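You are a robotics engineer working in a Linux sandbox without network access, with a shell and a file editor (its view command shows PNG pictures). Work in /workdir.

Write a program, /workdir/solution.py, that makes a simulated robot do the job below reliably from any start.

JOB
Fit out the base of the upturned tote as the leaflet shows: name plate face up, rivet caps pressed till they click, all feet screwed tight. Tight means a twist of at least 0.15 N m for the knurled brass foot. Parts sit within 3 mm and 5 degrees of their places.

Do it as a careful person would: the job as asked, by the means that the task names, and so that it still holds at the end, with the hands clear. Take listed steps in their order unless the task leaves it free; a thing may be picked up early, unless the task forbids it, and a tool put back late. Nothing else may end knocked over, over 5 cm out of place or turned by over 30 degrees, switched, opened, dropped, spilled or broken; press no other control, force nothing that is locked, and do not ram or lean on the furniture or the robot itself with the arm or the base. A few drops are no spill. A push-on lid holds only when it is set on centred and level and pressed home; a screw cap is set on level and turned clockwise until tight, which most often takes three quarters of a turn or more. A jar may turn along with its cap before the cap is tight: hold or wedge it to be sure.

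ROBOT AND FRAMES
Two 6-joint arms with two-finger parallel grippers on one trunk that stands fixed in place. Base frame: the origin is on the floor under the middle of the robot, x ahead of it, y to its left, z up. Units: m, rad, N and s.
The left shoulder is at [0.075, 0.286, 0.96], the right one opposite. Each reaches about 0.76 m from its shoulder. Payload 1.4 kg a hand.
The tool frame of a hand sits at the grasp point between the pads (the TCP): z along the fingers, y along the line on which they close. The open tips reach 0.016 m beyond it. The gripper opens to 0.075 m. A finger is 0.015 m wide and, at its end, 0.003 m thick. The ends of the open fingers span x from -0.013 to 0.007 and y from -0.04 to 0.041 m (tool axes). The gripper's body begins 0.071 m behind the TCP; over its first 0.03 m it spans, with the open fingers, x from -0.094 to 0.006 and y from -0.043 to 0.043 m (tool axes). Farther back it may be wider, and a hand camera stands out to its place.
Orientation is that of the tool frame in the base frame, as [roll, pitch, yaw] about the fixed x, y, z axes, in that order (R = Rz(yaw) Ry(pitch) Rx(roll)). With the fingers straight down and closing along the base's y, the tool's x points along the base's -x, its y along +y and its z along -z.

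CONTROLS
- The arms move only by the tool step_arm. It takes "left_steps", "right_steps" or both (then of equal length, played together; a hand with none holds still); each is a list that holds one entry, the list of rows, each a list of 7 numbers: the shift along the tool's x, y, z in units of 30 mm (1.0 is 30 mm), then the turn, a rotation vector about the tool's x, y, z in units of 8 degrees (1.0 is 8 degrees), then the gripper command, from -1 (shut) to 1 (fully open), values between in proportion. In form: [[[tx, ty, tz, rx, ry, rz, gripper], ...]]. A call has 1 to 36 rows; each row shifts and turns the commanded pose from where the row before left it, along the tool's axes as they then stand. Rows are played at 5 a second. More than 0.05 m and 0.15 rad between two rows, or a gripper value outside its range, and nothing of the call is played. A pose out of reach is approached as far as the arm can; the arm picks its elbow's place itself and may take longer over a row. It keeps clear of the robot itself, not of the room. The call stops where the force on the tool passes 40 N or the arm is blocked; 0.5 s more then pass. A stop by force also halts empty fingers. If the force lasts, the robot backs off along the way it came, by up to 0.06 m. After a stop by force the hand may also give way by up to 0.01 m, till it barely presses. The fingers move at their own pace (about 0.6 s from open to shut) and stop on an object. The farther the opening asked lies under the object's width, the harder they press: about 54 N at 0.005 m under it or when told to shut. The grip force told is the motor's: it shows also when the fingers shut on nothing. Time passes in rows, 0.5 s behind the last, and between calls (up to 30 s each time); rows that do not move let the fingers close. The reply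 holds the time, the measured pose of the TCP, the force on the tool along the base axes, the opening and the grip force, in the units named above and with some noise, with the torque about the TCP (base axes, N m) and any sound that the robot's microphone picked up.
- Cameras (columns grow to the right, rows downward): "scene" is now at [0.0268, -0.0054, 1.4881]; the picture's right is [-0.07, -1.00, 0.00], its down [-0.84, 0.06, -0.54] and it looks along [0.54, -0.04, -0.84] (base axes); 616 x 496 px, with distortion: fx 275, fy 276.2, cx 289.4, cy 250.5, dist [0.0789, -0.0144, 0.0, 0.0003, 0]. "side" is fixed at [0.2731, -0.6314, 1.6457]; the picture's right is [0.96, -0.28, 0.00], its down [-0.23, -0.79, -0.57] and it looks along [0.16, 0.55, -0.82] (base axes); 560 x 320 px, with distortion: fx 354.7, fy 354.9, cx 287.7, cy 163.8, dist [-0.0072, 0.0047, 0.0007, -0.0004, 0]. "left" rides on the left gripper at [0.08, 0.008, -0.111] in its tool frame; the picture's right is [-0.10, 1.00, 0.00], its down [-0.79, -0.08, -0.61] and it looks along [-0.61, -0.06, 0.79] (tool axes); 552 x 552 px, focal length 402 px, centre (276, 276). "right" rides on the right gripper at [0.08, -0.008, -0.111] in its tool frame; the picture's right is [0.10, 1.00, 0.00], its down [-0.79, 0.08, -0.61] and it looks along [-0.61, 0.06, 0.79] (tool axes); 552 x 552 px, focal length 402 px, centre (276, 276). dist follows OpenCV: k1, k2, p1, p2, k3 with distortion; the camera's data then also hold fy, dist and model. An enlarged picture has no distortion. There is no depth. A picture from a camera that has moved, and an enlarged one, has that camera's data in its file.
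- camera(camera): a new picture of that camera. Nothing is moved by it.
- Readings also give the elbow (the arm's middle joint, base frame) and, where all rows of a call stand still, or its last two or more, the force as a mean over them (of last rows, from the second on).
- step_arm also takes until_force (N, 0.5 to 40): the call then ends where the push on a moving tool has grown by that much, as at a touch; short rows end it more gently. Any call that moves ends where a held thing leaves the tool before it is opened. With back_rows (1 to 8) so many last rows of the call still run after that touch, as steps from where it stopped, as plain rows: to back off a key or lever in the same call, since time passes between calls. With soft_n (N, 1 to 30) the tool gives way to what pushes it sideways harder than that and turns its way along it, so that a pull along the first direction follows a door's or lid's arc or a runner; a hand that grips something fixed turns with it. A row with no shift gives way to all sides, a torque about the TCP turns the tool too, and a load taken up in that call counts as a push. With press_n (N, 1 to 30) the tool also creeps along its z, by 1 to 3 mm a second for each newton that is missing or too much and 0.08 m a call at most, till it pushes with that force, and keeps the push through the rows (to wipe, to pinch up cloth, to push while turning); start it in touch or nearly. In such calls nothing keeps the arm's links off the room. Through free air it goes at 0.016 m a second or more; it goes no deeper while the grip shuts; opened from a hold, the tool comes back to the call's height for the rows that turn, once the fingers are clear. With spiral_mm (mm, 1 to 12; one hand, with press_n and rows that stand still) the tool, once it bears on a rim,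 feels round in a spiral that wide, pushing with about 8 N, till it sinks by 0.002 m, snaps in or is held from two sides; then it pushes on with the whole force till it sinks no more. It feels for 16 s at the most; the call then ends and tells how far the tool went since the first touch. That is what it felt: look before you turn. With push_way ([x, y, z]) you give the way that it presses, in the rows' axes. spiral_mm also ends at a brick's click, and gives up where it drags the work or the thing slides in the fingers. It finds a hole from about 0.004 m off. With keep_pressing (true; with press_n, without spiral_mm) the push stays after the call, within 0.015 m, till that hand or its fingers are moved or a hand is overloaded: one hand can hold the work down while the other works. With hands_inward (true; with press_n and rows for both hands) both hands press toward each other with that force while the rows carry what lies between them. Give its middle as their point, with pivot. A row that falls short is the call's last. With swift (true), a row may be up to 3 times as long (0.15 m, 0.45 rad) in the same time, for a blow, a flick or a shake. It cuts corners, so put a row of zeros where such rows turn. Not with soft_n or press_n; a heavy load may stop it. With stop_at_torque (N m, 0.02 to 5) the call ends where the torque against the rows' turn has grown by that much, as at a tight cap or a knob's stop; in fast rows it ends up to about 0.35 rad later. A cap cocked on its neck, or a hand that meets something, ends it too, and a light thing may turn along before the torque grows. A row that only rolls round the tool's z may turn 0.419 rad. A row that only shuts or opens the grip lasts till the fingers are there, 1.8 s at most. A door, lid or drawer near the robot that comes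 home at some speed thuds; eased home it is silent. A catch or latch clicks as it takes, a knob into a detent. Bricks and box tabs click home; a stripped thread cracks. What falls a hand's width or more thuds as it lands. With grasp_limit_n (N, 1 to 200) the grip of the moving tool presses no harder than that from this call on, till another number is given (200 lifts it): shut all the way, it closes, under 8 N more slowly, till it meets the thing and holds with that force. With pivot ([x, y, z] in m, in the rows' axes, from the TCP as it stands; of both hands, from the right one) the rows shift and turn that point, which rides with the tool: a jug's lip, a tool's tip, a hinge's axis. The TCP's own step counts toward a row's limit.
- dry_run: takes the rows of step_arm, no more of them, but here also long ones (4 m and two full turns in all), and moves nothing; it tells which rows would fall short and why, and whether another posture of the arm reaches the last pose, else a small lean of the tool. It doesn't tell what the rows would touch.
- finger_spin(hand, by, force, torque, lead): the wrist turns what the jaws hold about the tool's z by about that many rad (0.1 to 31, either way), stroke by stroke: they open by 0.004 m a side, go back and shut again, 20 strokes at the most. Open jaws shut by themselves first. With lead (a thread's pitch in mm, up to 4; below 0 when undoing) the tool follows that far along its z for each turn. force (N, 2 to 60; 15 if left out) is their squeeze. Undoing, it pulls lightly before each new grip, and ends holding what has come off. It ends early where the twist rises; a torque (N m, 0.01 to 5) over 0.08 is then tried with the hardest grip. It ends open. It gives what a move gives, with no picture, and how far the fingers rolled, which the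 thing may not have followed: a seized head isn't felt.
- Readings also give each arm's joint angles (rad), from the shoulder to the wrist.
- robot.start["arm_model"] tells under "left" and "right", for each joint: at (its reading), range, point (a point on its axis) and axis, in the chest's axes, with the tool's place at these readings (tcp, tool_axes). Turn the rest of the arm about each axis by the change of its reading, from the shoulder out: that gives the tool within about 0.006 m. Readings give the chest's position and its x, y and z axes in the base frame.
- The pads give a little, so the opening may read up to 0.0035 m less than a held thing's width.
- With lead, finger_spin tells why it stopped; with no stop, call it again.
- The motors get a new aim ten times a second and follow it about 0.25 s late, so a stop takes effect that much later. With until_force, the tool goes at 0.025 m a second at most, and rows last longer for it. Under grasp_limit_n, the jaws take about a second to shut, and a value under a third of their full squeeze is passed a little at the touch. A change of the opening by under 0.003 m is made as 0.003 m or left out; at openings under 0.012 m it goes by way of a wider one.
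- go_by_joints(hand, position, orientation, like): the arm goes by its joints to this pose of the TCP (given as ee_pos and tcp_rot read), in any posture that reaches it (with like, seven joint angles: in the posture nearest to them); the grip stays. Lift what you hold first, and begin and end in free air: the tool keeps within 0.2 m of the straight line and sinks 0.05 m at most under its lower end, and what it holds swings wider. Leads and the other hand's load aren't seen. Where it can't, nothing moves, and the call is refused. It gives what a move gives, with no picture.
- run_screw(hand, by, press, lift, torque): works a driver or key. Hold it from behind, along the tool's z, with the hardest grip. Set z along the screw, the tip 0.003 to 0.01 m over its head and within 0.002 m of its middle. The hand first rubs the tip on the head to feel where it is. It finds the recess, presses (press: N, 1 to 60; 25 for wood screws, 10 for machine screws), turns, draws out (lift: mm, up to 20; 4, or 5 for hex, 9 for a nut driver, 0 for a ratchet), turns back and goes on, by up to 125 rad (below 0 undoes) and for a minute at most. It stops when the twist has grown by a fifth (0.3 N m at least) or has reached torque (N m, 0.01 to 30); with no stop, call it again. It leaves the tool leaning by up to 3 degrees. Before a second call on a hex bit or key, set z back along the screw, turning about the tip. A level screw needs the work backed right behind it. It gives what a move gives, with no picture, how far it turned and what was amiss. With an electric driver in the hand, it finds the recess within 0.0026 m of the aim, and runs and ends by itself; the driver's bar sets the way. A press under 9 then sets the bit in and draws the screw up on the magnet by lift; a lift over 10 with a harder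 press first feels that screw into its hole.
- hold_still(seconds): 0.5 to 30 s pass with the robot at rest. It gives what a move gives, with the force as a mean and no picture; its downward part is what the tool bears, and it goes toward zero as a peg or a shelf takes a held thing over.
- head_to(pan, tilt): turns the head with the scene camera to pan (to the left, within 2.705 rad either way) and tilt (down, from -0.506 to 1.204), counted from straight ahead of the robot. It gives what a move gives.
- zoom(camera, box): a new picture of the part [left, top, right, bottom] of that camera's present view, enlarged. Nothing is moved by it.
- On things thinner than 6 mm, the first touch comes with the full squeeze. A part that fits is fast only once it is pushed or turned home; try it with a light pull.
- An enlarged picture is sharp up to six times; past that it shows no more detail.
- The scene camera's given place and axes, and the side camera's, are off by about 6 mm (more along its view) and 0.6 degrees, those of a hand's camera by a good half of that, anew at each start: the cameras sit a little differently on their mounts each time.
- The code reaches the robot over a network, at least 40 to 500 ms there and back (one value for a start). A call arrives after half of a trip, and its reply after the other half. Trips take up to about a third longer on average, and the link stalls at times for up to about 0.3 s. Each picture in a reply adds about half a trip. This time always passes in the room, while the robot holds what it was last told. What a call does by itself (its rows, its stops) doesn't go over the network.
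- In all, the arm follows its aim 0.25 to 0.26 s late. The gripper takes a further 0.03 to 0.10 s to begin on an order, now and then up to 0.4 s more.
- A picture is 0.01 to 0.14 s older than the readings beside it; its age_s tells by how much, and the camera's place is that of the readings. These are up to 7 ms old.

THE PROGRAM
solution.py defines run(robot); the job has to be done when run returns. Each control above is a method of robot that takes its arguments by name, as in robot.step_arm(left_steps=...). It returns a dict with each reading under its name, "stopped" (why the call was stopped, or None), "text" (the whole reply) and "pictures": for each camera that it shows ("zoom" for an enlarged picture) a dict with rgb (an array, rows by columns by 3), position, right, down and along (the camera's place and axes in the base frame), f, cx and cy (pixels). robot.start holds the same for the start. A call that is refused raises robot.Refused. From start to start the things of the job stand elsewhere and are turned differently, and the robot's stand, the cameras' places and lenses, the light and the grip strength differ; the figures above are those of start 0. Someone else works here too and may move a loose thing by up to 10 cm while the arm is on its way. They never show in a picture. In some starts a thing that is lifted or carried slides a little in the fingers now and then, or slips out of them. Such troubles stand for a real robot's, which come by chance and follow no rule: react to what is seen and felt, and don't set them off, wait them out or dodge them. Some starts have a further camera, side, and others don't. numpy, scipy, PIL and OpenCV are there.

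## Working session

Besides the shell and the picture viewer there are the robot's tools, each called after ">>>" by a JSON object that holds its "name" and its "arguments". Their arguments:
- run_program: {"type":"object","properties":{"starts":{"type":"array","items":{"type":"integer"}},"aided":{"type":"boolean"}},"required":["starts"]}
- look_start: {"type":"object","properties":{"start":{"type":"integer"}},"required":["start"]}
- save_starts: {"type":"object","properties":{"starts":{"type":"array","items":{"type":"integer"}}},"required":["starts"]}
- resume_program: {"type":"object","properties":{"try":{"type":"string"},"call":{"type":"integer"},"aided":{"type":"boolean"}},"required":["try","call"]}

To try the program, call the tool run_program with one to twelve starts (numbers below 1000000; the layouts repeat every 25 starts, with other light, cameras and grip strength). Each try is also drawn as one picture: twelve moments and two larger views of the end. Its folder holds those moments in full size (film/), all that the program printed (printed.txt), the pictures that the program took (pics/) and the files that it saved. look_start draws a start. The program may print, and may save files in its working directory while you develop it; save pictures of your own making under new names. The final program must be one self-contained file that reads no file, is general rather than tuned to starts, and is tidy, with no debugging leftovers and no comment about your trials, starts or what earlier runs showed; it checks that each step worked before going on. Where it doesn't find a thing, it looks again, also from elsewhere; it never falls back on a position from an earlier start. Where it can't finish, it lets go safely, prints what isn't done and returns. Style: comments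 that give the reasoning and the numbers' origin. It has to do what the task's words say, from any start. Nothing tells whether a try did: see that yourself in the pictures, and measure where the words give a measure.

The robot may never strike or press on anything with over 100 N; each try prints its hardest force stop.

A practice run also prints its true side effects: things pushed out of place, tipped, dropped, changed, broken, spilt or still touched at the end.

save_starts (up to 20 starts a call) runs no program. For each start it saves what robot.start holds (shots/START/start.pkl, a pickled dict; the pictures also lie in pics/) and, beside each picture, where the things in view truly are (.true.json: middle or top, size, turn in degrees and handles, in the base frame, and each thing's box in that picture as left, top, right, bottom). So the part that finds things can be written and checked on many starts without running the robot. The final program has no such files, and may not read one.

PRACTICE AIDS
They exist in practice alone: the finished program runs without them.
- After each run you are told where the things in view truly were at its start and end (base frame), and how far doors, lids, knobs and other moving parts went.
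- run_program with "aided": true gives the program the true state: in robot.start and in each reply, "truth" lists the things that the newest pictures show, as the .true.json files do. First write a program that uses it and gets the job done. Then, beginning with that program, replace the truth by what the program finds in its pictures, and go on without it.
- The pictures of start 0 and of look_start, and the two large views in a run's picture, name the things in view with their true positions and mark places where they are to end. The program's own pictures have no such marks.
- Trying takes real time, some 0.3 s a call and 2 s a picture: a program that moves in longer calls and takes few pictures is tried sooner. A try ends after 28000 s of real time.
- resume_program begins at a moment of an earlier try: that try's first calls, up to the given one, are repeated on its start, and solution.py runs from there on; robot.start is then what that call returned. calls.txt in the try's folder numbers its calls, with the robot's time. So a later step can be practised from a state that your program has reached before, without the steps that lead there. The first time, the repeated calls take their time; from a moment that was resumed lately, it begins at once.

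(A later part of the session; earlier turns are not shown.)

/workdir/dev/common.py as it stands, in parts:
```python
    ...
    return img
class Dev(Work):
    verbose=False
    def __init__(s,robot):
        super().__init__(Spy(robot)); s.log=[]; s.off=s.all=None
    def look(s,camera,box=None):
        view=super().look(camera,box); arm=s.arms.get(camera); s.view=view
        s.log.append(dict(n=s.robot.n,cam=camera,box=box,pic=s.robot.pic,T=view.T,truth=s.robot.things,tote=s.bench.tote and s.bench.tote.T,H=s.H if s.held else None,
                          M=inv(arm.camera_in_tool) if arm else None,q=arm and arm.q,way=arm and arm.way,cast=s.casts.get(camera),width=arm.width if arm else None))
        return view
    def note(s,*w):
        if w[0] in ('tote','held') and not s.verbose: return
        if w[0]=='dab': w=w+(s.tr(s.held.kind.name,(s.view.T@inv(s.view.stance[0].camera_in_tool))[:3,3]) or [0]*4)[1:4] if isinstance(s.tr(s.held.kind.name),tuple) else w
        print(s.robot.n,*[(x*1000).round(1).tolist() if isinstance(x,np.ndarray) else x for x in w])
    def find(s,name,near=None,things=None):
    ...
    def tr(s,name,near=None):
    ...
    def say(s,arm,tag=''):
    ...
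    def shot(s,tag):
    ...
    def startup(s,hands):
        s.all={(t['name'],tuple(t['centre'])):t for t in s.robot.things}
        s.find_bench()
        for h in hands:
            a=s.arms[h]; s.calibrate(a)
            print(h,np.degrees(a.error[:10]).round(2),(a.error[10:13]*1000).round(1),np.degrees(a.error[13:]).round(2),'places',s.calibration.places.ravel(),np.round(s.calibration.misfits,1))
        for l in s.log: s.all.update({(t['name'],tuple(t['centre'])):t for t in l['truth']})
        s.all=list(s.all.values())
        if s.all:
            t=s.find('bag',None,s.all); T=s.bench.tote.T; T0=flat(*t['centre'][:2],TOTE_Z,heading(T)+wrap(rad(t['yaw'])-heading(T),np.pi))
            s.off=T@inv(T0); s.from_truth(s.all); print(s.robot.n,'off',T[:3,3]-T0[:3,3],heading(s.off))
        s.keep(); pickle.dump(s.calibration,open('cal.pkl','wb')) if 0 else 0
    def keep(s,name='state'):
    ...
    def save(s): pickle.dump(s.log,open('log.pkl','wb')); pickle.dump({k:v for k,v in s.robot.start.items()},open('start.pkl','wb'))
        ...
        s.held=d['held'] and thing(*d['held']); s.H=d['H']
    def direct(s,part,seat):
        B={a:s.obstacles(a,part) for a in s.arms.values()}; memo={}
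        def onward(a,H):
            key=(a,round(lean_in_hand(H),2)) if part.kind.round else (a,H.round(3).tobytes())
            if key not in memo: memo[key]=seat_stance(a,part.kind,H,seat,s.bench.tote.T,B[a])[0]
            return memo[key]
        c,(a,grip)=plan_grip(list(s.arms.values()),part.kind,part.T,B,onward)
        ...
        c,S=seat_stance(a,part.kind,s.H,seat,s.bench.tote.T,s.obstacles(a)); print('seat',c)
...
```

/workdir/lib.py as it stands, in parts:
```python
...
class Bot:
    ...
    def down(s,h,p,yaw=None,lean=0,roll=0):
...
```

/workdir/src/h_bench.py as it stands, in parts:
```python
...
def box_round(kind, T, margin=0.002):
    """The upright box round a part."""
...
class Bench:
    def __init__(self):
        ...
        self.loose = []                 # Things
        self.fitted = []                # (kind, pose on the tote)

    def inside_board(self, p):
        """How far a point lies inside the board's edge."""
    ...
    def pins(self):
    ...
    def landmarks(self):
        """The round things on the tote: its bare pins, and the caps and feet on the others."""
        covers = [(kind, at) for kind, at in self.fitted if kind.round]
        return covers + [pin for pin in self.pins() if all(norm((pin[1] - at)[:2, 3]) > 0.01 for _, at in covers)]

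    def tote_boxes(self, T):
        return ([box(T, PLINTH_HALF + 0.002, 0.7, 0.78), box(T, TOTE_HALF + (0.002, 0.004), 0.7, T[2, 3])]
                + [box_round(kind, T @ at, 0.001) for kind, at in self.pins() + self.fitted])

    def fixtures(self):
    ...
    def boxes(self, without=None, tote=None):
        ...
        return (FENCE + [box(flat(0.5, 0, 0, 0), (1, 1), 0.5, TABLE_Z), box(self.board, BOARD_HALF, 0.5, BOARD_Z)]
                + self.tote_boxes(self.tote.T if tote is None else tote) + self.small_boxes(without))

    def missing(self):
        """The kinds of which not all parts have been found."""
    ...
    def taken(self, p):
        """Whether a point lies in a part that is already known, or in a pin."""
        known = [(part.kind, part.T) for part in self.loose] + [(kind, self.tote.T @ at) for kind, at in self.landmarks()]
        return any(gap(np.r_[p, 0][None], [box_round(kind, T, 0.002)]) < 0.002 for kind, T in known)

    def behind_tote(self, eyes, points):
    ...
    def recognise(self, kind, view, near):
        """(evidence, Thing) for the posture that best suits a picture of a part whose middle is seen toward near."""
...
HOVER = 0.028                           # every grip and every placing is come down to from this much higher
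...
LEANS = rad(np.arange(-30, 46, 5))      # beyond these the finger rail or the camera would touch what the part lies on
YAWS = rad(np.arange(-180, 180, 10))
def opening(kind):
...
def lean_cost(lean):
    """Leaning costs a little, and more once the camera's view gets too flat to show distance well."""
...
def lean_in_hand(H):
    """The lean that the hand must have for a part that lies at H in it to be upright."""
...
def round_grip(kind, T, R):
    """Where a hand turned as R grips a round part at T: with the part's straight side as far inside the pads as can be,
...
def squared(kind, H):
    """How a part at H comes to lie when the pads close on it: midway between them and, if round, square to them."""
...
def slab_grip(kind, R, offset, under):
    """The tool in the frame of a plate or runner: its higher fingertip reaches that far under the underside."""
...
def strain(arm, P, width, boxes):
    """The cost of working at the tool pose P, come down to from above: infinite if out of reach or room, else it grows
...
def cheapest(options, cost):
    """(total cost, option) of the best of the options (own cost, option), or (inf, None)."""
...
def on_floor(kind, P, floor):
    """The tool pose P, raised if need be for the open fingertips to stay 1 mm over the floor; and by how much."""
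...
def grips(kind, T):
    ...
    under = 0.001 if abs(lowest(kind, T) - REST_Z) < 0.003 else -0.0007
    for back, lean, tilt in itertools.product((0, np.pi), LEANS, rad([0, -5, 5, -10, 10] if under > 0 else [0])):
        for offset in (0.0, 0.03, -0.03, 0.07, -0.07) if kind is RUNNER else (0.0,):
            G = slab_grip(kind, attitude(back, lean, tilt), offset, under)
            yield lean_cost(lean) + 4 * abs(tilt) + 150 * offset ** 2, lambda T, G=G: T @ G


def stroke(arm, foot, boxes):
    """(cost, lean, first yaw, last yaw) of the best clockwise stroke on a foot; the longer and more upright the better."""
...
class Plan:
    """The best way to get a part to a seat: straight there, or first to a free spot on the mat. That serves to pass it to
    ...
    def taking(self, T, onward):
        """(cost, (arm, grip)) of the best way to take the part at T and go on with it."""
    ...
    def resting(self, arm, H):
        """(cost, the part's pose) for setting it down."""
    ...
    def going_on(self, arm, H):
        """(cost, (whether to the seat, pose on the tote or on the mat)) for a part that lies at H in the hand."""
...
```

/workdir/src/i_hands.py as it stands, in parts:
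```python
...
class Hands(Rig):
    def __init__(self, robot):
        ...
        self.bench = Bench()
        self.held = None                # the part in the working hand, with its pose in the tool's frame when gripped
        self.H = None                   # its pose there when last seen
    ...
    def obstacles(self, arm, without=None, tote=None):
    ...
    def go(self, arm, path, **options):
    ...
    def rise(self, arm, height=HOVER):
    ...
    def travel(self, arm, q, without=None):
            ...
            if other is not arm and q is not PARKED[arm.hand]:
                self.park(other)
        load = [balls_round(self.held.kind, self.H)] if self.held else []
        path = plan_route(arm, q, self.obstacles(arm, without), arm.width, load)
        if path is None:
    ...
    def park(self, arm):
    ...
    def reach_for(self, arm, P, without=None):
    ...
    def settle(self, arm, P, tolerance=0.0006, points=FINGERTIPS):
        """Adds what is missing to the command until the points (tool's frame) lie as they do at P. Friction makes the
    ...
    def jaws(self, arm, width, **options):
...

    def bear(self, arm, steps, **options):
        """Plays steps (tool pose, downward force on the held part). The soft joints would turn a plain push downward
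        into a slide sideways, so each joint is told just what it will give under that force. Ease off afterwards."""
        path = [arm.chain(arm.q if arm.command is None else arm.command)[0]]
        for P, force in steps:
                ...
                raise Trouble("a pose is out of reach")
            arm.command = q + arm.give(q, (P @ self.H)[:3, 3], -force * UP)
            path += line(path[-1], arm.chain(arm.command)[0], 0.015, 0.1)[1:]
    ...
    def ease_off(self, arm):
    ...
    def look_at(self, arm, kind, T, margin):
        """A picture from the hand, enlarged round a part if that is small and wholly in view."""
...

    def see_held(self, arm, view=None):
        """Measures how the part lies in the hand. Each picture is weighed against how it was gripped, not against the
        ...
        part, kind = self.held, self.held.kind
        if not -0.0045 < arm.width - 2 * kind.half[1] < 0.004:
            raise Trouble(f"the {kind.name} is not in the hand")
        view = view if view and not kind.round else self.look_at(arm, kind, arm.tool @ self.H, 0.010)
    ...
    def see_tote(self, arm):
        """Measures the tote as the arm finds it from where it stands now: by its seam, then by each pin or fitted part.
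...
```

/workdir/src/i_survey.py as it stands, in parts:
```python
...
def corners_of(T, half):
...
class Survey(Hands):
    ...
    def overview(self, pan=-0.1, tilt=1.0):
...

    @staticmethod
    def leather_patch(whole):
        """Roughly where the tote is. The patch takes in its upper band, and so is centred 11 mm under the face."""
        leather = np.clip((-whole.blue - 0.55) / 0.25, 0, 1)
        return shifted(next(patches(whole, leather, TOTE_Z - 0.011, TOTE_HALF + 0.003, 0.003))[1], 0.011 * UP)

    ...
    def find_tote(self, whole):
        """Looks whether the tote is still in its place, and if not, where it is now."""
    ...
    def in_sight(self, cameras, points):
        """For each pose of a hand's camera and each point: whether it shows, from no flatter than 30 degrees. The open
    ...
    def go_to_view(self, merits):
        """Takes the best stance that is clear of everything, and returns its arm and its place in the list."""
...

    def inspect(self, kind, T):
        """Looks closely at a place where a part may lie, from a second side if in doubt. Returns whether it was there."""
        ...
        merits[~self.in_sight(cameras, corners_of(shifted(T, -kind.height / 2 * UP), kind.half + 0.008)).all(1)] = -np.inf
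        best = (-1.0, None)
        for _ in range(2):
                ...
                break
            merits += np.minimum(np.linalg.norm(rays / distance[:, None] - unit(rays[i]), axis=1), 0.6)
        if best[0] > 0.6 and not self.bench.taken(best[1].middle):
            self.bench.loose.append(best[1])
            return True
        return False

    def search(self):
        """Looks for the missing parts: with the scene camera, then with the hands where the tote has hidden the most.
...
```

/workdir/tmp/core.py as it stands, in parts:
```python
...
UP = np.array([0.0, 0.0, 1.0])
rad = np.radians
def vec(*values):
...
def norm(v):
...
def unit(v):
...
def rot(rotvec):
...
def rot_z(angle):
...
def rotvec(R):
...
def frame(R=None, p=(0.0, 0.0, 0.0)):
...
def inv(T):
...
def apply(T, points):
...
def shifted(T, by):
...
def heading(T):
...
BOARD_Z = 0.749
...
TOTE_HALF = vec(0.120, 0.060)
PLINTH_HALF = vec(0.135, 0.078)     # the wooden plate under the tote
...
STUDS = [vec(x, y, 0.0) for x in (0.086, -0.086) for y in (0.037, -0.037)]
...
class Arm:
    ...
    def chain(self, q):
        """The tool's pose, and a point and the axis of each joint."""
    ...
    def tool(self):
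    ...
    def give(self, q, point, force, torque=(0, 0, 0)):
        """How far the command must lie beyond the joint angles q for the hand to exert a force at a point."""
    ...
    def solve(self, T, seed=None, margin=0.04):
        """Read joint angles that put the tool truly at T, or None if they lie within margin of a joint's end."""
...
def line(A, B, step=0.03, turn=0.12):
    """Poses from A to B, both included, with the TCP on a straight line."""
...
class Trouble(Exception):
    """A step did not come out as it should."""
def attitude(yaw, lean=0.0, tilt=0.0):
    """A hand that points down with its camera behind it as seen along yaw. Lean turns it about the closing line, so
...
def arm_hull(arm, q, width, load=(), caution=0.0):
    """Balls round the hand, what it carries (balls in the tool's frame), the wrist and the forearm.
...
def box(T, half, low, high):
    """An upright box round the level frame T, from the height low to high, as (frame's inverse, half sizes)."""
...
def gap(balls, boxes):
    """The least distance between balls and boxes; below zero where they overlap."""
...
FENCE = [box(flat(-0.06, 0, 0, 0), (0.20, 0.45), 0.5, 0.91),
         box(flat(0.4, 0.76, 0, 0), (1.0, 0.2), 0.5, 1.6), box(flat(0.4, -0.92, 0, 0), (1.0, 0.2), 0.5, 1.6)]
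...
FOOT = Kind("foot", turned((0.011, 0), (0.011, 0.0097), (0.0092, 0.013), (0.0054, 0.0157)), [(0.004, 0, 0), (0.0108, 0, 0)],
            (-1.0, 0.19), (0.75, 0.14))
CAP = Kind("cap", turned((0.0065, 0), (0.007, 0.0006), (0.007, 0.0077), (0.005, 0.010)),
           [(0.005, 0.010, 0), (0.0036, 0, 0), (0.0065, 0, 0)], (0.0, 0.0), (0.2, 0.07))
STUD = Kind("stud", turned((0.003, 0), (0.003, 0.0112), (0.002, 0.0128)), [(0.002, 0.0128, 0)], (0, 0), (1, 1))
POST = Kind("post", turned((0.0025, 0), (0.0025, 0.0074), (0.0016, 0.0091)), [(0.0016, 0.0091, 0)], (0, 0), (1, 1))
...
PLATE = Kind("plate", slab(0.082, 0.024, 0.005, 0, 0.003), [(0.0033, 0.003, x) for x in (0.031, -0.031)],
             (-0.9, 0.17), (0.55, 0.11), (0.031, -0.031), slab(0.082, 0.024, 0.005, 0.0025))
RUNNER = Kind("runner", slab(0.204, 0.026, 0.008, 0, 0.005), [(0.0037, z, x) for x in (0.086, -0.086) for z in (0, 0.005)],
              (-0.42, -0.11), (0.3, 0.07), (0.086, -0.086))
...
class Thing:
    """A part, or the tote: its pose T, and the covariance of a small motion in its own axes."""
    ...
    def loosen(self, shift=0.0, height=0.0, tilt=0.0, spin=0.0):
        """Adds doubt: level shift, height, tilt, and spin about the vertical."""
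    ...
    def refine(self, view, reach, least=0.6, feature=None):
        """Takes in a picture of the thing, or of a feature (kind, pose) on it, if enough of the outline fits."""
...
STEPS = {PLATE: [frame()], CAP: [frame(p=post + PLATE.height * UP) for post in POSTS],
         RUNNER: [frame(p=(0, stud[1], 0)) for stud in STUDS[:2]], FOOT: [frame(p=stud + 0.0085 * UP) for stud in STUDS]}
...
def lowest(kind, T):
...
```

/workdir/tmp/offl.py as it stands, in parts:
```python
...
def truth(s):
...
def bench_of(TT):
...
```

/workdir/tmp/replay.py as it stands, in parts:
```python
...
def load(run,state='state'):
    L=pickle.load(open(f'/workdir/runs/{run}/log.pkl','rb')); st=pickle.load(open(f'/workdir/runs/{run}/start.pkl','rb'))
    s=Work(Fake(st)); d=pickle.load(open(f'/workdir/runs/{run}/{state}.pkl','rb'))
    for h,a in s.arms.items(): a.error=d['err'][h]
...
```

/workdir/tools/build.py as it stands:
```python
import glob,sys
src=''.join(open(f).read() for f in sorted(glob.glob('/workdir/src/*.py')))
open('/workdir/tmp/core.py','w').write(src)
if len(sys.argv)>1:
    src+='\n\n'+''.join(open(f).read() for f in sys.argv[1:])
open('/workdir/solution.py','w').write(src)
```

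```bash
cd /workdir; cp -r src src_bak1; python3 - <<'E'
p='src/h_bench.py'; s=open(p).read()
s=s.replace("""        self.fitted = []                # (kind, pose on the tote)
""","""        self.fitted = []                # (kind, pose on the tote)
        self.unfinished = False         # whether the last of these has yet to be pressed or screwed home
""")
s=s.replace("""        \"\"\"The round things on the tote: its bare pins, and the caps and feet on the others.\"\"\"
        covers = [(kind, at) for kind, at in self.fitted if kind.round]
        return covers + [pin for pin in self.pins() if all(norm((pin[1] - at)[:2, 3]) > 0.01 for _, at in covers)]
""","""        \"\"\"The round things whose places on the tote are known: its bare pins, and finished caps and feet.\"\"\"
        bare = [pin for pin in self.pins() if all(norm((pin[1] - at)[:2, 3]) > 0.01 for kind, at in self.fitted if kind.round)]
        return bare + [(kind, at) for kind, at in self.fitted[:len(self.fitted) - self.unfinished] if kind.round]
""")
s=s.replace("""        known = [(part.kind, part.T) for part in self.loose] + [(kind, self.tote.T @ at) for kind, at in self.landmarks()]
        return any(""","""        known = [(part.kind, part.T) for part in self.loose]
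        known += [(kind, self.tote.T @ at) for kind, at in self.pins() + self.fitted]
        return any(""")
s=s.replace("""    for back, lean, tilt in itertools.product((0, np.pi), LEANS, rad([0, -5, 5, -10, 10] if under > 0 else [0])):
        for offset in (0.0, 0.03, -0.03, 0.07, -0.07) if kind is RUNNER else (0.0,):
            G = slab_grip(kind, attitude(back, lean, tilt), offset, under)
            yield lean_cost(lean) + 4 * abs(tilt) + 150 * offset ** 2, lambda T, G=G: T @ G
""","""    # A runner is best taken somewhat toward the camera's end, which brings that end and its hole into the picture.
    offsets = {0.035: 0.0, 0.065: 0.4, 0.0: 0.6, -0.035: 0.9, -0.065: 1.2} if kind is RUNNER else {0.0: 0.0}
    for back, lean, tilt in itertools.product((0, np.pi), LEANS, rad([0, -5, 5, -10, 10] if under > 0 else [0])):
        for offset, cost in offsets.items():
            G = slab_grip(kind, attitude(back, lean, tilt), -offset * np.cos(back), under)
            yield cost + lean_cost(lean) + 4 * abs(tilt), lambda T, G=G: T @ G
""")
open(p,'w').write(s)

p='src/i_hands.py'; s=open(p).read()
s=s.replace("""    def bear(self, arm, steps, **options):
        \"\"\"Plays steps (tool pose, downward force on the held part). The soft joints would turn a plain push downward
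        into a slide sideways, so each joint is told just what it will give under that force. Ease off afterwards.\"\"\"
""","""    def bear(self, arm, steps, point=(0, 0, 0), **options):
        \"\"\"Plays steps (tool pose, downward force at a point of the tool). The soft joints would turn a plain push
        downward into a slide sideways, so each joint is told just what it will give under that force.\"\"\"
""")
s=s.replace("arm.give(q, (P @ self.H)[:3, 3], -force * UP)","arm.give(q, apply(P, point), -force * UP)")
s=s.replace("""        if not -0.0045 < arm.width - 2 * kind.half[1] < 0.004:
            raise""","""        if not self.gripping(arm, kind):
            raise""")
s=s.replace("""    def see_held(self, arm, view=None):""","""    @staticmethod
    def gripping(arm, kind):
        return -0.0045 < arm.width - 2 * kind.half[1] < 0.004

    def see_held(self, arm, view=None):""")
s=s.replace("""        self.held = None                # the part""","""        self.working = self.arms["left"]
        self.held = None                # the part""")
s=s.replace("""                self.park(other)
        load""","""                self.park(other)
        self.working = arm
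        load""")
open(p,'w').write(s)
E
cat > src/j_work.py <<'E'


# ---------------------------------------------------------------------------------------------------------------
# The handwork
# ---------------------------------------------------------------------------------------------------------------
HOLD_N = 40
TWIST_N = 32                            # the pads slip on a foot's rim at about 0.011 m times this: over twice what is asked
TIGHT_NM = 0.2                          # a third more than is asked, on top of the joints' friction


class Work(Survey):
    def spot(self, arm, part):
        """Looks at a loose part from the hand that hovers over it. If it is not there, it is forgotten."""
        kind = part.kind
        score, seen = self.bench.recognise(kind, self.look_at(arm, kind, part.T, 0.018), part.T @ frame(p=kind.height / 2 * UP))
        self.note("spot", kind.name, round(score, 2), seen.middle - part.middle, round(np.degrees(seen.tilt)))
        if score < 0.5:
            self.bench.loose.remove(part)
            raise Trouble(f"the {kind.name} is not where it was")
        part.T, part.covariance = seen.T, seen.covariance

    def pick(self, arm, part, grip):
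        """Takes a part, unless it turns out to lie so that the grip has to be chosen anew."""
        kind, axis = part.kind, part.T[:3, 2]
        self.jaws(arm, opening(kind))
        self.reach_for(arm, shifted(grip(part.T), HOVER * UP))
        self.spot(arm, part)
        if norm(part.T[:3, 2] - axis) > 0.15 or np.isinf(strain(arm, grip(part.T), opening(kind) - 0.003, self.obstacles(arm, part))):
            return
        for height in (HOVER / 2, 0.0):
            self.settle(arm, shifted(grip(part.T), height * UP), 0.001)
            part.loosen(0.0003, 0.0003)
            part.refine(self.look_at(arm, kind, part.T, 0.008), 0.002)
        self.settle(arm, grip(part.T), 0.0008)
        self.jaws(arm, 0.0, grasp_limit_n=HOLD_N)
        self.bench.loose.remove(part)
        self.H = squared(kind, inv(arm.tool) @ part.T)
        part.loosen(0.0004, 0.0003, 0.015, 0.0 if kind.round else 0.015)
        self.held, part.T = part, self.H
        self.rise(arm)
        self.see_held(arm)

    def release(self, arm):
        self.ease_off(arm)
        part, self.held = self.held, None
        part.T = arm.tool @ self.H
        self.jaws(arm, opening(part.kind))
        return part

    def put_down(self, arm, S):
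        """Sets the held part down at S on the mat, and looks how it has come to lie."""
        kind = self.held.kind
        self.reach_for(arm, shifted(S @ inv(self.H), HOVER * UP))
        P, _ = on_floor(kind, shifted(S @ inv(self.H), -0.0005 * UP), BOARD_Z)
        self.settle(arm, shifted(P, 0.003 * UP), 0.001)
        self.bear(arm, [(P, 0), (P, 1)], self.H[:3, 3])
        part = self.release(arm)
        self.bench.loose.append(part)
        self.rise(arm)
        self.spot(arm, part)

    def holes(self, arm, S):
        """Where the held part's holes are on the tote: sideways from their places at S, and over the leather."""
        holes = self.held.kind.holes or [np.zeros(3)]
        return apply(inv(self.bench.tote.T) @ arm.tool @ self.H, holes) - apply(S, holes) * (1, 1, 0)

    def pose_for(self, S, aims, height):
        """The tool's pose that puts the held part's holes at aims from their places at S, at that height."""
        turn = 0.0 if len(aims) == 1 else (aims[0] - aims[1]) @ S[:2, 1] / (2 * self.held.kind.holes[0][0])
        return self.bench.tote.T @ frame(rot_z(turn) @ S[:3, :3], (*(S[:2, 3] + aims.mean(0)), height)) @ inv(self.H)

    def set_on(self, arm, S):
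        """Lets the held part down on its pins toward S, its pose on the tote.

        Friction scatters the hand by 0.7 mm, and the camera may misjudge the part by 2 mm along its line of sight, while
        a pin's tip finds a hole from 1.4 mm. So the part is dabbed down lightly, each time at the likeliest place left.
        """
        kind = self.held.kind
        tips = (POST if kind in (PLATE, CAP) else STUD).height
        points = apply(self.H, kind.holes or [np.zeros(3)])
        self.reach_for(arm, shifted(self.bench.tote.T @ S @ inv(self.H), HOVER * UP))
        view = self.see_tote(arm)
        self.see_held(arm, view)
        sight = self.bench.tote.T[:3, :2].T @ unit(apply(arm.tool, self.H[:3, 3]) - view.T[:3, 3])
        draw = np.random.default_rng(0).normal
        places = draw(size=(500, 1, 1)) * 0.0022 * sight + draw(size=(500, 1, 2)) * 0.0005
        places = places + draw(size=(500, len(points), 1)) * (0.0003 + 0.006 * np.abs(points[:, :1])) * S[:2, 1]

        def finds(misses):
            return 0.9 / (1 + (np.linalg.norm(misses, axis=-1) / 0.0014) ** 4)

        chance, overlap = np.ones(len(places)), finds(places[:, None] - places).prod(2)
        for _ in range(12):
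            aims = places[np.argmax(overlap @ chance)]
            for _ in range(2):
                self.settle(arm, self.pose_for(S, aims, tips + 0.0035), 0.0008, points)
                self.see_held(arm, self.see_tote(arm))
                if np.linalg.norm(self.holes(arm, S)[:, :2] - aims, axis=1).max() < 0.0013:
                    break
            self.note("aim", aims, "over", self.holes(arm, S))
            touch = self.pose_for(S, aims, tips - 0.0005)
            self.bear(arm, [(shifted(touch, 0.002 * UP), 0), (touch, 0), (touch, 2.5), (touch, 5), (touch, 5)], self.H[:3, 3])
            self.see_held(arm, self.see_tote(arm))
            holes = self.holes(arm, S)
            self.note("dab", holes)
            caught = holes[:, 2] < tips - 0.0022
            if caught.all():
                return self.sink(arm, S)
            found = finds(holes[:, :2] - places)
            chance *= np.where(caught, found, 1 - found).prod(1)
            self.rise(arm, tips + 0.005 - holes[:, 2].min())
        raise Trouble(f"the {kind.name} does not go on")

    def sink(self, arm, S):
        """Bears lightly on the part, which is on its pins, till it sinks no more."""
        for _ in range(4):
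            holes = self.holes(arm, S)
            P = self.pose_for(S, holes[:, :2], max(holes[:, 2].mean() - 0.002, S[2, 3]))
            self.bear(arm, [(P, 4)] * 2, self.H[:3, 3])
            self.note("sink", self.holes(arm, S))
            if holes[:, 2].mean() - self.holes(arm, S)[:, 2].mean() < 0.0005:
                return

    def see_seated(self, arm, kind, at):
        """The pose on the tote of a part that should be on its pins near the pose at, or None if it is not. The pins
        fix its place, so that the slanting view tells its height."""
        view = self.see_tote(arm)
        part = Thing(kind, self.bench.tote.T @ at, 0.0005, 0.003, 0.04, 0.0 if kind.round else 0.005)
        found = part.refine(view, 0.004) or kind.round and part.refine(self.look_at(arm, kind, part.T, 0.008), 0.004)
        seen = inv(self.bench.tote.T) @ part.T
        self.note("seated", kind.name, found, seen[:3, 3], round(np.degrees(np.arccos(seen[2, 2])), 1))
        return seen if found and norm((seen - at)[:2, 3]) < 0.002 else None

    def press(self, kind, at, along, forces):
        """Bears with the shut fingertips on a part at its pose on the tote, so far along it, with each of the forces in
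        turn or till a snap is heard. Returns the arm, which ends hovering over the part."""
        boxes = {arm: self.obstacles(arm) for arm in self.arms.values()}
        tips = [(lean_cost(lean), slab_grip(kind, attitude(yaw, lean), along, -kind.height)) for yaw in YAWS for lean in LEANS]
        _, best = cheapest([(own + 0.5 * (arm is not self.working), (arm, G)) for own, G in tips for arm in boxes],
                           lambda arm, G: strain(arm, shifted(self.bench.tote.T @ at @ G, 0.001 * UP), 0.0, boxes[arm]))
        if best is None:
            raise Trouble(f"the {kind.name} is out of reach")
        arm, G = best
        self.jaws(arm, opening(kind))
        self.reach_for(arm, shifted(self.bench.tote.T @ at @ G, HOVER * UP))
        self.see_tote(arm)
        self.jaws(arm, 0.0)
        self.settle(arm, shifted(self.bench.tote.T @ at @ G, 0.004 * UP))
        P, point = self.bench.tote.T @ at @ G, apply(inv(G), (along, 0, kind.height))
        self.bear(arm, [(shifted(P, 0.002 * UP), 0), (P, 0), (P, 3)], point)
        for force in forces:
            stopped = self.bear(arm, [(P, force - 3), (P, force), (P, force)], point)
            self.note("press", force, arm.force[2], (inv(P) @ arm.tool)[:3, 3], self.snapped, stopped)
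            if stopped or self.snapped:
                break
        self.rise(arm)
        self.jaws(arm, opening(kind))
        return arm

    def screw(self, at):
        """Turns the foot that sits at a pose on the tote clockwise, stroke by stroke, till it is down and tight."""
        bench = self.bench
        level = frame(p=(bench.tote.T @ at)[:3, 3])
        boxes = {arm: self.obstacles(arm, at) for arm in self.arms.values()}
        cost, lean, first, last, arm = min(((*stroke(arm, level, boxes[arm]), arm) for arm in boxes), key=lambda way: way[0])
        if np.isinf(cost):
            raise Trouble("the foot is out of reach")
        self.note("stroke", arm.hand, round(cost, 2), *np.degrees([lean, first, last]).round())
        yaws = np.linspace(first, last, round((first - last) / rad(10)) + 1)

        def poses(at):
            return [round_grip(FOOT, frame(p=(bench.tote.T @ at)[:3, 3]), attitude(yaw, lean)) for yaw in yaws]

        self.jaws(arm, opening(FOOT))
        self.reach_for(arm, shifted(poses(at)[0], HOVER * UP))
        seat, turned, stops = at, 0.0, 0
        while turned < 8 * 2 * np.pi:   # the thread takes a little over four turns
            at = self.see_seated(arm, FOOT, frame(p=(*seat[:2, 3], at[2, 3])))
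            if at is None:
                raise Trouble("the foot is not on its stud")
            if at[2, 3] < RUNNER.height + 0.0015 and (stops >= 2 or turned > 6.5 * 2 * np.pi):
                return self.rise(arm)
            path = poses(at)
            self.settle(arm, path[0], 0.0008)
            self.jaws(arm, 0.0, grasp_limit_n=TWIST_N)
            point, before = apply(inv(path[0]) @ bench.tote.T, at[:3, 3]), arm.tool
            self.bear(arm, [(path[0], 4)], point)
            stopped = self.bear(arm, [(P, 4) for P in path[1:]], point, stop_at_torque=TIGHT_NM)
            turn = -rotvec(arm.tool[:3, :3] @ before[:3, :3].T)[2]
            self.note("turn", round(turned / 2 / np.pi, 2), round(np.degrees(turn)), stopped, arm.torque, arm.force / 1000, arm.width, arm.squeeze)
            turned += max(turn, 0.3)
            stops = stops + 1 if stopped and (stops == 0 or turn < 0.6) else 0
            self.ease_off(arm)
            self.jaws(arm, opening(FOOT))
            self.go(arm, [arm.tool] + path[:max(1, round(turn / rad(10)))][::-1])
        raise Trouble("the foot does not come tight")

    def note(self, *words):
        pass
E
cat > src/k_job.py <<'E'


# ---------------------------------------------------------------------------------------------------------------
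# The job
# ---------------------------------------------------------------------------------------------------------------
class Job(Work):
    def plan(self, part, seat):
        return Plan({arm: self.obstacles(arm, part) for arm in self.arms.values()}, self.bench, part, seat)

    def choose(self, kind, seat):
        """The loose part, the arm and the grip that serve a seat best."""
        plans = [self.plan(part, seat) for part in self.bench.loose if part.kind is kind]
        ways = [(*plan.taking(plan.part.T, plan.seating), plan.part) for plan in plans]
        if all(way[0] > Plan.DETOUR + 1 for way in ways):
            ways += [(*plan.taking(plan.part.T, plan.going_on), plan.part) for plan in plans]
        cost, way, part = min(ways, key=lambda way: way[0], default=(np.inf, None, None))
        if way is None:
            raise Trouble(f"no {kind.name} is within reach")
        self.note("choose", kind.name, part.T[:3, 3], way[0].hand, round(cost, 2), round(np.degrees(lean_in_hand(inv(way[1](part.T)) @ part.T))))
        return way[0], part, way[1]

    def bring(self, kind, seat):
        """Gets a part onto the pins of a seat."""
        for _ in range(8):
            self.pick(*self.choose(kind, seat))
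            if not self.held:
                continue
            arm = self.working
            cost, (to_seat, S) = self.plan(self.held, seat).going_on(arm, self.H)
            self.note("going on", round(cost, 2), to_seat, round(np.degrees(lean_in_hand(self.H))))
            if S is None:
                raise Trouble(f"the {kind.name} cannot be brought on as it is held")
            if not to_seat:
                self.put_down(arm, S)
                continue
            self.snapped = False
            self.set_on(arm, S)
            self.release(arm)
            self.bench.fitted.append((kind, seat))
            self.bench.unfinished = True
            return self.rise(arm)
        raise Trouble(f"no {kind.name} gets to its seat")

    def finish(self, kind, seat):
        """Presses or screws home the part that is on the pins of a seat, and checks that it is down."""
        bench, arm = self.bench, self.working
        for attempt in range(4):
            at = self.see_seated(arm, kind, seat)
            if at is None:
                raise Trouble(f"the {kind.name} is not on its pins")
            bench.fitted[-1] = kind, at
            ends = apply(at, kind.holes or [np.zeros(3)])[:, 2] - seat[2, 3]
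            if kind is FOOT:
                self.screw(at)
                seat = frame(p=(*seat[:2, 3], RUNNER.height))
                break
            if kind is CAP and (self.snapped or attempt > 1 and ends[0] < 0.001) or not kind.round and ends.max() < 0.0018:
                break
            if kind is CAP:
                arm = self.press(kind, frame(p=(*seat[:2, 3], at[2, 3])), 0.0, (12, 19, 26, 33))
            else:
                arm = self.press(kind, at, kind.holes[ends.argmax()][0] * 0.65, (6,))
        else:
            raise Trouble(f"the {kind.name} does not go home")
        bench.fitted[-1], bench.unfinished = (kind, seat), False

    def get_clear(self, kind, seat):
        """Leaves the hand empty and over the work."""
        arm = self.working
        self.ease_off(arm)
        if not self.held or not self.gripping(arm, kind):
            self.held = None
            self.jaws(arm, max(arm.width, opening(kind)))
        if gap(arm_hull(arm, arm.q, arm.width), self.obstacles(arm)) < 0.02:
            self.rise(arm)
        if self.held:
            _, S = self.plan(self.held, seat).resting(arm, self.H)
            if S is not None:
                self.put_down(arm, S)

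    def check_seat(self, kind, seat):
        """Looks whether a part sits on the pins of a seat, as it may after a slip."""
        bench = self.bench
        if not bench.unfinished:
            bench.fitted.append((kind, seat))
            bench.unfinished = True
        arm, _ = self.go_to_view(self.merits(kind, bench.tote.T @ seat)[0])
        if arm is None or self.see_seated(arm, kind, seat) is None:
            bench.fitted.pop()
            bench.unfinished = False

    def fit(self, kind, seat):
        """Fits one part. After a trouble the hand is cleared and everything is looked at anew. Returns whether it is done."""
        for attempt in range(6):
            try:
                if attempt:
                    self.get_clear(kind, seat)
                    self.find_tote(self.overview())
                    self.check_seat(kind, seat)
                if self.bench.missing():
                    self.search()
                if not self.bench.unfinished:
                    self.bring(kind, seat)
                self.finish(kind, seat)
                return True
            except (Trouble, self.robot.Refused) as trouble:
                print(f"Fitting a {kind.name}: {trouble}.")
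        return False

    def hardest_first(self, seats):
        return sorted(seats, key=lambda seat: -min(norm((self.bench.tote.T @ seat)[:3, 3] - arm.base) for arm in self.arms.values()))
E
python3 - <<'E'
p='/workdir/src/h_bench.py'; s=open(p).read()
s=s.replace("""    def tote_boxes(self, T):
        return ([box(T, PLINTH_HALF + 0.002, 0.7, 0.78), box(T, TOTE_HALF + (0.002, 0.004), 0.7, T[2, 3])]
                + [box_round(kind, T @ at, 0.001) for kind, at in self.pins() + self.fitted])
""","""    def tote_boxes(self, T, without=None):
        return ([box(T, PLINTH_HALF + 0.002, 0.7, 0.78), box(T, TOTE_HALF + (0.002, 0.004), 0.7, T[2, 3])]
                + [box_round(kind, T @ at, 0.001) for kind, at in self.pins() + self.fitted if at is not without])
""")
s=s.replace("self.tote_boxes(self.tote.T if tote is None else tote) +","self.tote_boxes(self.tote.T if tote is None else tote, without) +")
open(p,'w').write(s)
p='/workdir/src/i_survey.py'; s=open(p).read()
a=s.index("    def inspect(self, kind, T):"); b=s.index("        best = (-1.0, None)")
s=s[:a]+'''    def merits(self, kind, T):
        """How well each stance shows a part at T: wholly, from close by and at a slant. And the directions of sight."""
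        cameras = np.array([camera for _, _, camera in self.stances])
        rays = T[:3, 3] - cameras[:, :3, 3]
        distance = np.linalg.norm(rays, axis=1)
        merits = (-5 * np.abs(distance - 0.15 - kind.half[0] / 2) - np.abs(rays[:, 2] / distance + 0.75)
                  - [0.1 * np.abs(q - arm.q).max() for arm, q, _ in self.stances])
        merits[~self.in_sight(cameras, corners_of(T, kind.half + 0.008)).all(1)] = -np.inf
        return merits, rays / distance[:, None]

    def inspect(self, kind, T):
        """Looks closely at a place where a part's middle may lie, from a second side if in doubt."""
        merits, sights = self.merits(kind, shifted(T, -kind.height / 2 * UP))
'''+s[b:]
s=s.replace("merits += np.minimum(np.linalg.norm(rays / distance[:, None] - unit(rays[i]), axis=1), 0.6)","merits += np.minimum(np.linalg.norm(sights - sights[i], axis=1), 0.6)")
s=s.replace("""            self.bench.loose.append(best[1])
            return True
        return False
""","""            self.bench.loose.append(best[1])
""")
open(p,'w').write(s)
E
sed -i 's/^class Dev(Work)/class Dev(Job)/' dev/common.py; sed -i 's/s=Work(Fake/s=Job(Fake/' tmp/replay.py; python3 tools/build.py; ls shots/0; python3 -c "
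import sys; sys.path.insert(0,'tmp'); import core"
```

```text
pics
start.pkl
```

```bash
cd /workdir; cat > tmp/sim1.py <<'E'
import sys; sys.path.insert(0,'tmp')
from offl import *
import core
class Fake:
    def __init__(s,start): s.start=start
class Sim(Job):
    def note(s,*w): pass
def full_truth(n):
    TT=truth(n)
    import os,re
    extra=json.load(open('tmp/extra.json')) if os.path.exists('tmp/extra.json') else {}
    return TT+extra.get(str(n),[])
def make(n):
    s=Sim(Fake(pickle.load(open(f'shots/{n}/start.pkl','rb')))); TT=full_truth(n); b=s.bench=bench_of(TT)
    b.board[2,3]=BOARD_Z
    for p in b.loose:
        if p.kind.round:
            t=min([t for t in TT if p.kind.name in t['name']],key=lambda t:norm(np.array(t['centre'][:2])-p.T[:2,3]))
            if t['tilt']>170: p.T=p.T@frame(rot([np.pi,0,0]),(0,0,p.kind.height))
            elif t['tilt']>10:
                d=np.sign(t['centre'][0]-b.board[0,3]); p.T=frame(rot([0,d*rad(t['tilt']),0]),t['centre'])@frame(p=(0,0,-p.kind.height/2))
    return s
def tipped(kind,S):
    z=S[:3,2]; t=np.arccos(z[2]); goal=0 if t<rad(45) else np.pi if t>rad(125) else rad(92)
    ax=np.cross(UP,z); R=rot(unit(ax)*(goal-t))@S[:3,:3] if norm(ax)>1e-6 else S[:3,:3]
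    T=frame(R,S[:3,3]); return shifted(T,(BOARD_Z-lowest(kind,T))*UP)
def play(s,log=print):
    b=s.bench; worst=0
    for kind,seats in STEPS.items():
        for seat in s.hardest_first(seats):
            out=[]; t0=time.time()
            if not any(p.kind is kind for p in b.loose): log('  ',kind.name,'unknown'); continue
            for leg in range(6):
                try: arm,part,grip=s.choose(kind,seat)
                except Trouble as e: out.append('NO GRIP'); worst=np.inf; break
                P=grip(part.T); H=squared(kind,inv(P)@part.T); c0=strain(arm,P,opening(kind),s.obstacles(arm,part))
                b.loose.remove(part); cost,(to,S)=s.plan(part,seat).going_on(arm,H)
                out.append(f"{arm.hand[0]} {part.T[:2,3].round(2)} tilt {np.degrees(part.tilt):.0f} grip {c0:.1f} lean {np.degrees(lean_in_hand(H)):.0f} {'seat' if to else 'DOWN'} {cost:.1f}")
                if S is None: worst=np.inf; break
                if to:
                    b.fitted.append((kind,seat))
                    if kind is FOOT:
                        c=min((stroke(a,frame(p=(b.tote.T@seat)[:3,3]),s.obstacles(a,seat)) for a in s.arms.values()),key=lambda w:w[0])
                        out.append('NO STROKE' if np.isinf(c[0]) else f'stroke {c[0]:.1f} lean {np.degrees(c[1]):.0f} by {np.degrees(c[2]-c[3]):.0f}')
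                    break
                part.T=tipped(kind,S) if kind.round else S; b.loose.append(part)
            log('  ',kind.name,f'{time.time()-t0:.0f}s',' | '.join(out))
if __name__=='__main__':
    for n in map(int,sys.argv[1:]):
        print('layout',n); s=make(n)
        if hasattr(s,'shift_for_room'):
            t0=time.time(); T=s.shift_for_room(); print('   room',f'{time.time()-t0:.0f}s',None if T is None else (T[:2,3]-s.bench.tote.T[:2,3],np.degrees(heading(inv(s.bench.tote.T)@T))))
            if T is not None: s.bench.tote.T=T
        play(s); sys.stdout.flush()
E
(python3 tmp/sim1.py 0 1 2 3 4 5 > tmp/o1.txt 2>&1 &) ; timeout 550 python3 tmp/sim1.py 6 7 8 9 10 11 > tmp/o2.txt 2>&1; cat tmp/o1.txt tmp/o2.txt
```

```text
layout 0
   plate 1s r [ 0.54 -0.34] tilt 0 grip 0.0 lean 30 seat 0.3
   cap 4s r [ 0.5  -0.44] tilt 0 grip 0.0 lean 35 seat 0.3
   cap 2s r [ 0.5  -0.25] tilt 0 grip 0.0 lean 25 seat 0.1
   runner 6s l [0.5  0.17] tilt 0 grip 0.0 lean 35 seat 0.8
   runner 20s l [0.57 0.16] tilt 0 grip 0.2 lean -20 DOWN 2.4 | r [0.4 0.1] tilt 0 grip 0.0 lean 30 seat 0.2
   foot 14s r [ 0.33 -0.08] tilt 0 grip 0.0 lean 45 seat 1.1 | NO STROKE
   foot 10s r [ 0.48 -0.21] tilt 0 grip 0.0 lean 40 seat 1.0 | NO STROKE
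   foot 5s r [ 0.32 -0.14] tilt 32 grip 0.0 lean -7 seat 0.0 | stroke 1.2 lean 25 by 140
   foot 24s l [0.3  0.13] tilt 180 grip 0.0 lean 150 DOWN 4.7 | r [ 0.36 -0.11] tilt 92 grip 0.4 lean -47 seat 1.1 | stroke 1.1 lean 10 by 150
layout 1
   plate 0s r [ 0.52 -0.31] tilt 0 grip 0.0 lean 15 seat 0.2
   cap 1s r [ 0.48 -0.41] tilt 0 grip 0.0 lean -10 seat 0.1
   cap unknown
   runner 10s l [0.54 0.19] tilt 0 grip 0.0 lean 35 seat 1.4
   runner 1s l [0.47 0.19] tilt 0 grip 0.0 lean 30 seat 0.3
   foot 10s l [0.37 0.24] tilt 0 grip 0.0 lean 30 seat 0.2 | stroke 1.7 lean 35 by 80
   foot 6s r [ 0.42 -0.28] tilt 0 grip 0.0 lean -10 seat 0.1 | stroke 1.2 lean 30 by 140
   foot 26s l [0.6  0.25] tilt 0 grip 0.0 lean 20 DOWN 1.7 | r [ 0.33 -0.03] tilt 0 grip 0.0 lean 0 seat 0.0 | stroke 1.1 lean 20 by 140
   foot 4s NO GRIP
layout 2
   plate 1s r [ 0.55 -0.3 ] tilt 0 grip 0.0 lean -10 seat 0.4
   cap 3s r [ 0.48 -0.37] tilt 0 grip 0.0 lean 25 seat 0.1
   cap 1s r [ 0.62 -0.24] tilt 0 grip 0.1 lean 25 seat 0.1
   runner 11s l [0.49 0.2 ] tilt 0 grip 0.0 lean 40 seat 1.5
   runner 1s l [0.55 0.2 ] tilt 0 grip 0.0 lean 30 seat 0.4
   foot 11s l [0.35 0.24] tilt 0 grip 0.0 lean 30 seat 0.3 | stroke 1.8 lean 35 by 80
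   foot 6s r [ 0.37 -0.23] tilt 0 grip 0.0 lean -15 seat 0.1 | stroke 1.3 lean 30 by 120
   foot 4s r [ 0.36 -0.37] tilt 0 grip 0.0 lean 25 seat 0.1 | stroke 1.3 lean 30 by 120
   foot 2s NO GRIP
layout 3
   plate 1s r [ 0.55 -0.24] tilt 0 grip 0.0 lean -20 seat 0.6
   cap 5s l [ 0.36 -0.13] tilt 0 grip 0.0 lean 25 seat 0.1
   cap 2s r [ 0.53 -0.31] tilt 0 grip 0.0 lean 20 seat 0.1
   runner 9s l [0.49 0.26] tilt 0 grip 0.0 lean 35 seat 1.1
   runner 1s l [0.55 0.26] tilt 0 grip 0.0 lean 30 seat 0.3
   foot 10s l [0.37 0.1 ] tilt 0 grip 0.0 lean 30 seat 0.2 | stroke 1.6 lean 35 by 100
   foot 6s r [ 0.46 -0.32] tilt 0 grip 0.0 lean 25 seat 0.1 | stroke 1.4 lean 30 by 100
   foot 5s NO GRIP
   foot 5s NO GRIP
layout 6
   plate 0s r [ 0.46 -0.3 ] tilt 0 grip 0.0 lean 5 seat 0.1
   cap 0s r [ 0.28 -0.26] tilt 0 grip 0.0 lean -0 seat 0.0
   cap 0s r [ 0.37 -0.36] tilt 0 grip 0.0 lean -0 seat 0.0
   runner 3s l [0.44 0.21] tilt 0 grip 0.0 lean 30 seat 0.6
   runner 1s l [0.5 0.2] tilt 0 grip 0.0 lean 30 seat 0.3
   foot 10s l [0.3  0.14] tilt 0 grip 0.0 lean 20 seat 0.1 | stroke 1.3 lean 30 by 120
   foot 3s l [0.29 0.27] tilt 0 grip 0.0 lean -0 seat 0.0 | stroke 1.1 lean 10 by 150
   foot 3s r [ 0.29 -0.36] tilt 0 grip 0.0 lean -0 seat 0.0 | stroke 1.0 lean 5 by 150
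   foot 3s r [ 0.55 -0.02] tilt 0 grip 1.1 lean -15 seat 0.1 | stroke 1.0 lean 0 by 150
layout 7
   plate 0s r [ 0.43 -0.27] tilt 0 grip 0.0 lean 5 seat 0.2
   cap 2s r [ 0.38 -0.26] tilt 0 grip 0.0 lean -0 seat 0.0
   cap 1s r [ 0.4 -0.2] tilt 0 grip 0.0 lean -10 seat 0.1
   runner 2s l [0.41 0.24] tilt 0 grip 0.0 lean 30 seat 0.3
   runner 4s l [0.47 0.23] tilt 0 grip 0.0 lean 30 seat 1.0
   foot 12s r [0.25 0.03] tilt 0 grip 0.0 lean 30 seat 0.2 | stroke 1.6 lean 35 by 100
   foot 8s r [ 0.48 -0.33] tilt 0 grip 0.0 lean 25 seat 0.1 | stroke 1.4 lean 30 by 100
   foot 1s l [0.53 0.24] tilt 0 grip 0.0 lean -0 seat 0.0 | stroke 1.0 lean 0 by 150
   foot 1s r [ 0.34 -0.25] tilt 0 grip 0.0 lean -0 seat 0.0 | stroke 1.0 lean 0 by 150
layout 8
   plate 1s r [ 0.56 -0.36] tilt 0 grip 0.4 lean 30 seat 0.5
   cap 4s r [ 0.36 -0.45] tilt 0 grip 0.0 lean 30 seat 0.2
   cap 2s r [ 0.48 -0.42] tilt 0 grip 0.0 lean -20 seat 0.1
   runner 8s l [0.5  0.14] tilt 0 grip 0.0 lean 40 seat 0.6
   runner 4s l [0.56 0.14] tilt 0 grip 0.0 lean 40 seat 0.8
   foot 13s r [ 0.62 -0.4 ] tilt 0 grip 0.0 lean 40 seat 0.7 | stroke 2.8 lean 40 by 40
   foot 12s r [0.36 0.1 ] tilt 0 grip 0.0 lean 30 seat 0.4 | stroke 1.9 lean 40 by 80
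   foot 7s r [ 0.38 -0.4 ] tilt 0 grip 0.0 lean 25 seat 0.1 | stroke 1.4 lean 30 by 100
   foot 5s l [0.38 0.22] tilt 0 grip 0.0 lean 35 seat 0.6 | stroke 1.1 lean 10 by 150
layout 9
   plate 0s r [ 0.49 -0.34] tilt 0 grip 0.0 lean 10 seat 0.2
   cap 2s r [ 0.44 -0.38] tilt 0 grip 0.0 lean -0 seat 0.0
   cap 9s r [ 0.6 -0.1] tilt 180 grip 0.5 lean -145 DOWN 4.7 | r [ 0.38 -0.39] tilt 92 grip 0.0 lean 77 DOWN 2.8 | r [ 0.38 -0.39] tilt 0 grip 0.0 lean -0 seat 0.0
   runner 9s l [0.45 0.16] tilt 0 grip 0.0 lean 35 seat 1.2
   runner 1s l [0.52 0.16] tilt 0 grip 0.0 lean 30 seat 0.3
   foot 9s l [0.39 0.25] tilt 0 grip 0.0 lean 30 seat 0.2 | stroke 1.4 lean 30 by 100
   foot 5s r [ 0.56 -0.23] tilt 0 grip 0.5 lean -0 seat 0.0 | stroke 1.1 lean 10 by 150
   foot 4s r [ 0.42 -0.27] tilt 0 grip 0.0 lean -30 seat 0.3 | stroke 1.0 lean 5 by 150
   foot 1s NO GRIP
layout 10
   plate 0s r [ 0.45 -0.3 ] tilt 0 grip 0.0 lean 5 seat 0.1
   cap 2s r [ 0.47 -0.39] tilt 0 grip 0.0 lean -0 seat 0.0
   cap 14s r [ 0.2  -0.22] tilt 180 grip 0.4 lean 155 DOWN 4.7 | r [ 0.4  -0.38] tilt 92 grip 0.0 lean 67 DOWN 2.5 | r [ 0.4  -0.38] tilt 0 grip 0.0 lean -0 seat 0.0
   runner 2s l [0.39 0.2 ] tilt 0 grip 0.0 lean 30 seat 0.3
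   runner 1s l [0.45 0.2 ] tilt 0 grip 0.0 lean 30 seat 0.3
   foot 8s l [0.34 0.28] tilt 0 grip 0.0 lean -5 seat 0.0 | stroke 1.2 lean 25 by 140
   foot 5s r [ 0.27 -0.19] tilt 0 grip 0.0 lean -0 seat 0.0 | stroke 1.0 lean 5 by 150
   foot 6s r [0.52 0.04] tilt 0 grip 0.6 lean 35 seat 0.3 | stroke 1.0 lean 0 by 150
   foot 4s NO GRIP
layout 11
   plate 0s r [ 0.56 -0.37] tilt 0 grip 0.1 lean 25 seat 0.4
   cap 3s r [ 0.31 -0.37] tilt 0 grip 0.0 lean -10 seat 0.1
   cap 1s r [ 0.55 -0.48] tilt 0 grip 0.0 lean -10 seat 0.1
   runner 46s l [0.49 0.13] tilt 0 grip 0.0 lean -0 DOWN 2.5 | r [ 0.36 -0.07] tilt 0 grip 0.0 lean 30 seat 0.3
   runner 4s l [0.56 0.13] tilt 0 grip 0.0 lean 45 seat 1.8
   foot 12s r [0.39 0.11] tilt 0 grip 0.0 lean 30 seat 0.2 | stroke 1.7 lean 35 by 80
   foot 8s r [ 0.46 -0.47] tilt 0 grip 0.0 lean -15 seat 0.1 | stroke 1.2 lean 30 by 140
   foot 6s r [ 0.6  -0.37] tilt 0 grip 0.0 lean 25 seat 0.1 | stroke 1.2 lean 25 by 140
   foot 4s r [0.41 0.19] tilt 0 grip 0.0 lean 35 seat 0.3 | stroke 1.0 lean 0 by 150
```

```bash
cd /workdir; python3 - <<'E'
p='dev/common.py'; s=open(p).read()
a=s.index("    def direct(s,part,seat):")
s=s[:a]+'''    def finish(s,kind,seat):
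        s.shot('set_'+kind.name); super().finish(kind,seat); s.shot('done_'+kind.name)
        print(s.robot.n,'DONE',s.tr(kind.name,(inv(s.off)@s.bench.tote.T@seat)[:3,3]) if s.off is not None else kind.name,'t',s.reply['time'],'cpu',round(time.process_time()))
    def call(s,control,**k):
        r=super().call(control,**k)
        if 'heard' in r['text'].lower(): print(s.robot.n,'HEARD',r['text'].lower().split('heard')[1][:60].split('\\n')[0])
        if r['stopped'] and 'stop_at_torque' not in k: print(s.robot.n,'STOPPED',r['stopped'])
        return r
    def steps(s):
        for kind,seats in STEPS.items():
            for i,seat in enumerate(s.hardest_first(seats)):
                if any(k is kind and norm((at-seat)[:2,3])<0.005 for k,at in s.bench.fitted): continue
                if not s.fit(kind,seat): print('GAVE UP'); return
                s.keep(f'{kind.name}{i}')
        for a in s.arms.values(): s.park(a)
import os
START=int(os.getcwd().split('start')[-1].split('_')[0]) if 'start' in os.getcwd() else -1
'''
s=s.replace("print(h,np.degrees(a.error[:10]).round(2),(a.error[10:13]*1000).round(1),np.degrees(a.error[13:]).round(2),'places',s.calibration.places.ravel(),np.round(s.calibration.misfits,1))","print(h,'misfit',np.round(max(s.calibration.misfits),1))")
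s=s.replace("if w[0] in ('tote','held') and not s.verbose: return","if w[0] in ('tote','held','view','bench','sink') and not s.verbose: return")
open(p,'w').write(s)
E
cat > dev/t14.py <<'E'
def drag_test(s):
    b=s.bench; T=b.tote.T
    pin=min(STUDS,key=lambda p:apply(T,p)[0]); at=frame(p=pin)
    boxes={a:FENCE+[box(T,TOTE_HALF,0.7,T[2,3])] for a in s.arms.values()}
    c,(a,R)=cheapest([(lean_cost(l)+abs(y)*0.2,(a,attitude(y,l))) for y in YAWS for l in LEANS for a in boxes],lambda a,R:strain(a,round_grip(STUD,T@at,R),0.016,boxes[a]))
    s.jaws(a,0.016); s.reach_for(a,shifted(round_grip(STUD,T@at,R),HOVER*UP)); s.see_tote(a); s.settle(a,round_grip(STUD,b.tote.T@at,R)); s.jaws(a,0.0,grasp_limit_n=30); s.say(a,'gripped')
    P=a.tool; path=line(P,shifted(P,vec(-0.04,0,0)),0.005)
    qs=[a.chain(a.solve(p,a.q))[0] for p in path]
    for i in range(1,len(qs)):
        s.play(a,qs[i-1:i+1]); s.say(a,'pull'); s.look(a.hand); t=s.find('bag'); print('    ',t and (t['centre'],t['yaw'],t['tilt']))
    s.jaws(a,0.016); s.rise(a); s.look(a.hand); t=s.find('bag'); print('    ',t and (t['centre'],t['yaw'],t['tilt']))
def run(robot):
    s=Dev(robot)
    try:
        s.startup(['left','right']); b=s.bench
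        if START in (0,1): return drag_test(s)
        b.loose=[]; s.search(); s.keep('found'); s.steps()
    finally: s.save()
E
python3 tools/build.py dev/common.py dev/t14.py
```

```text
(no output)
```

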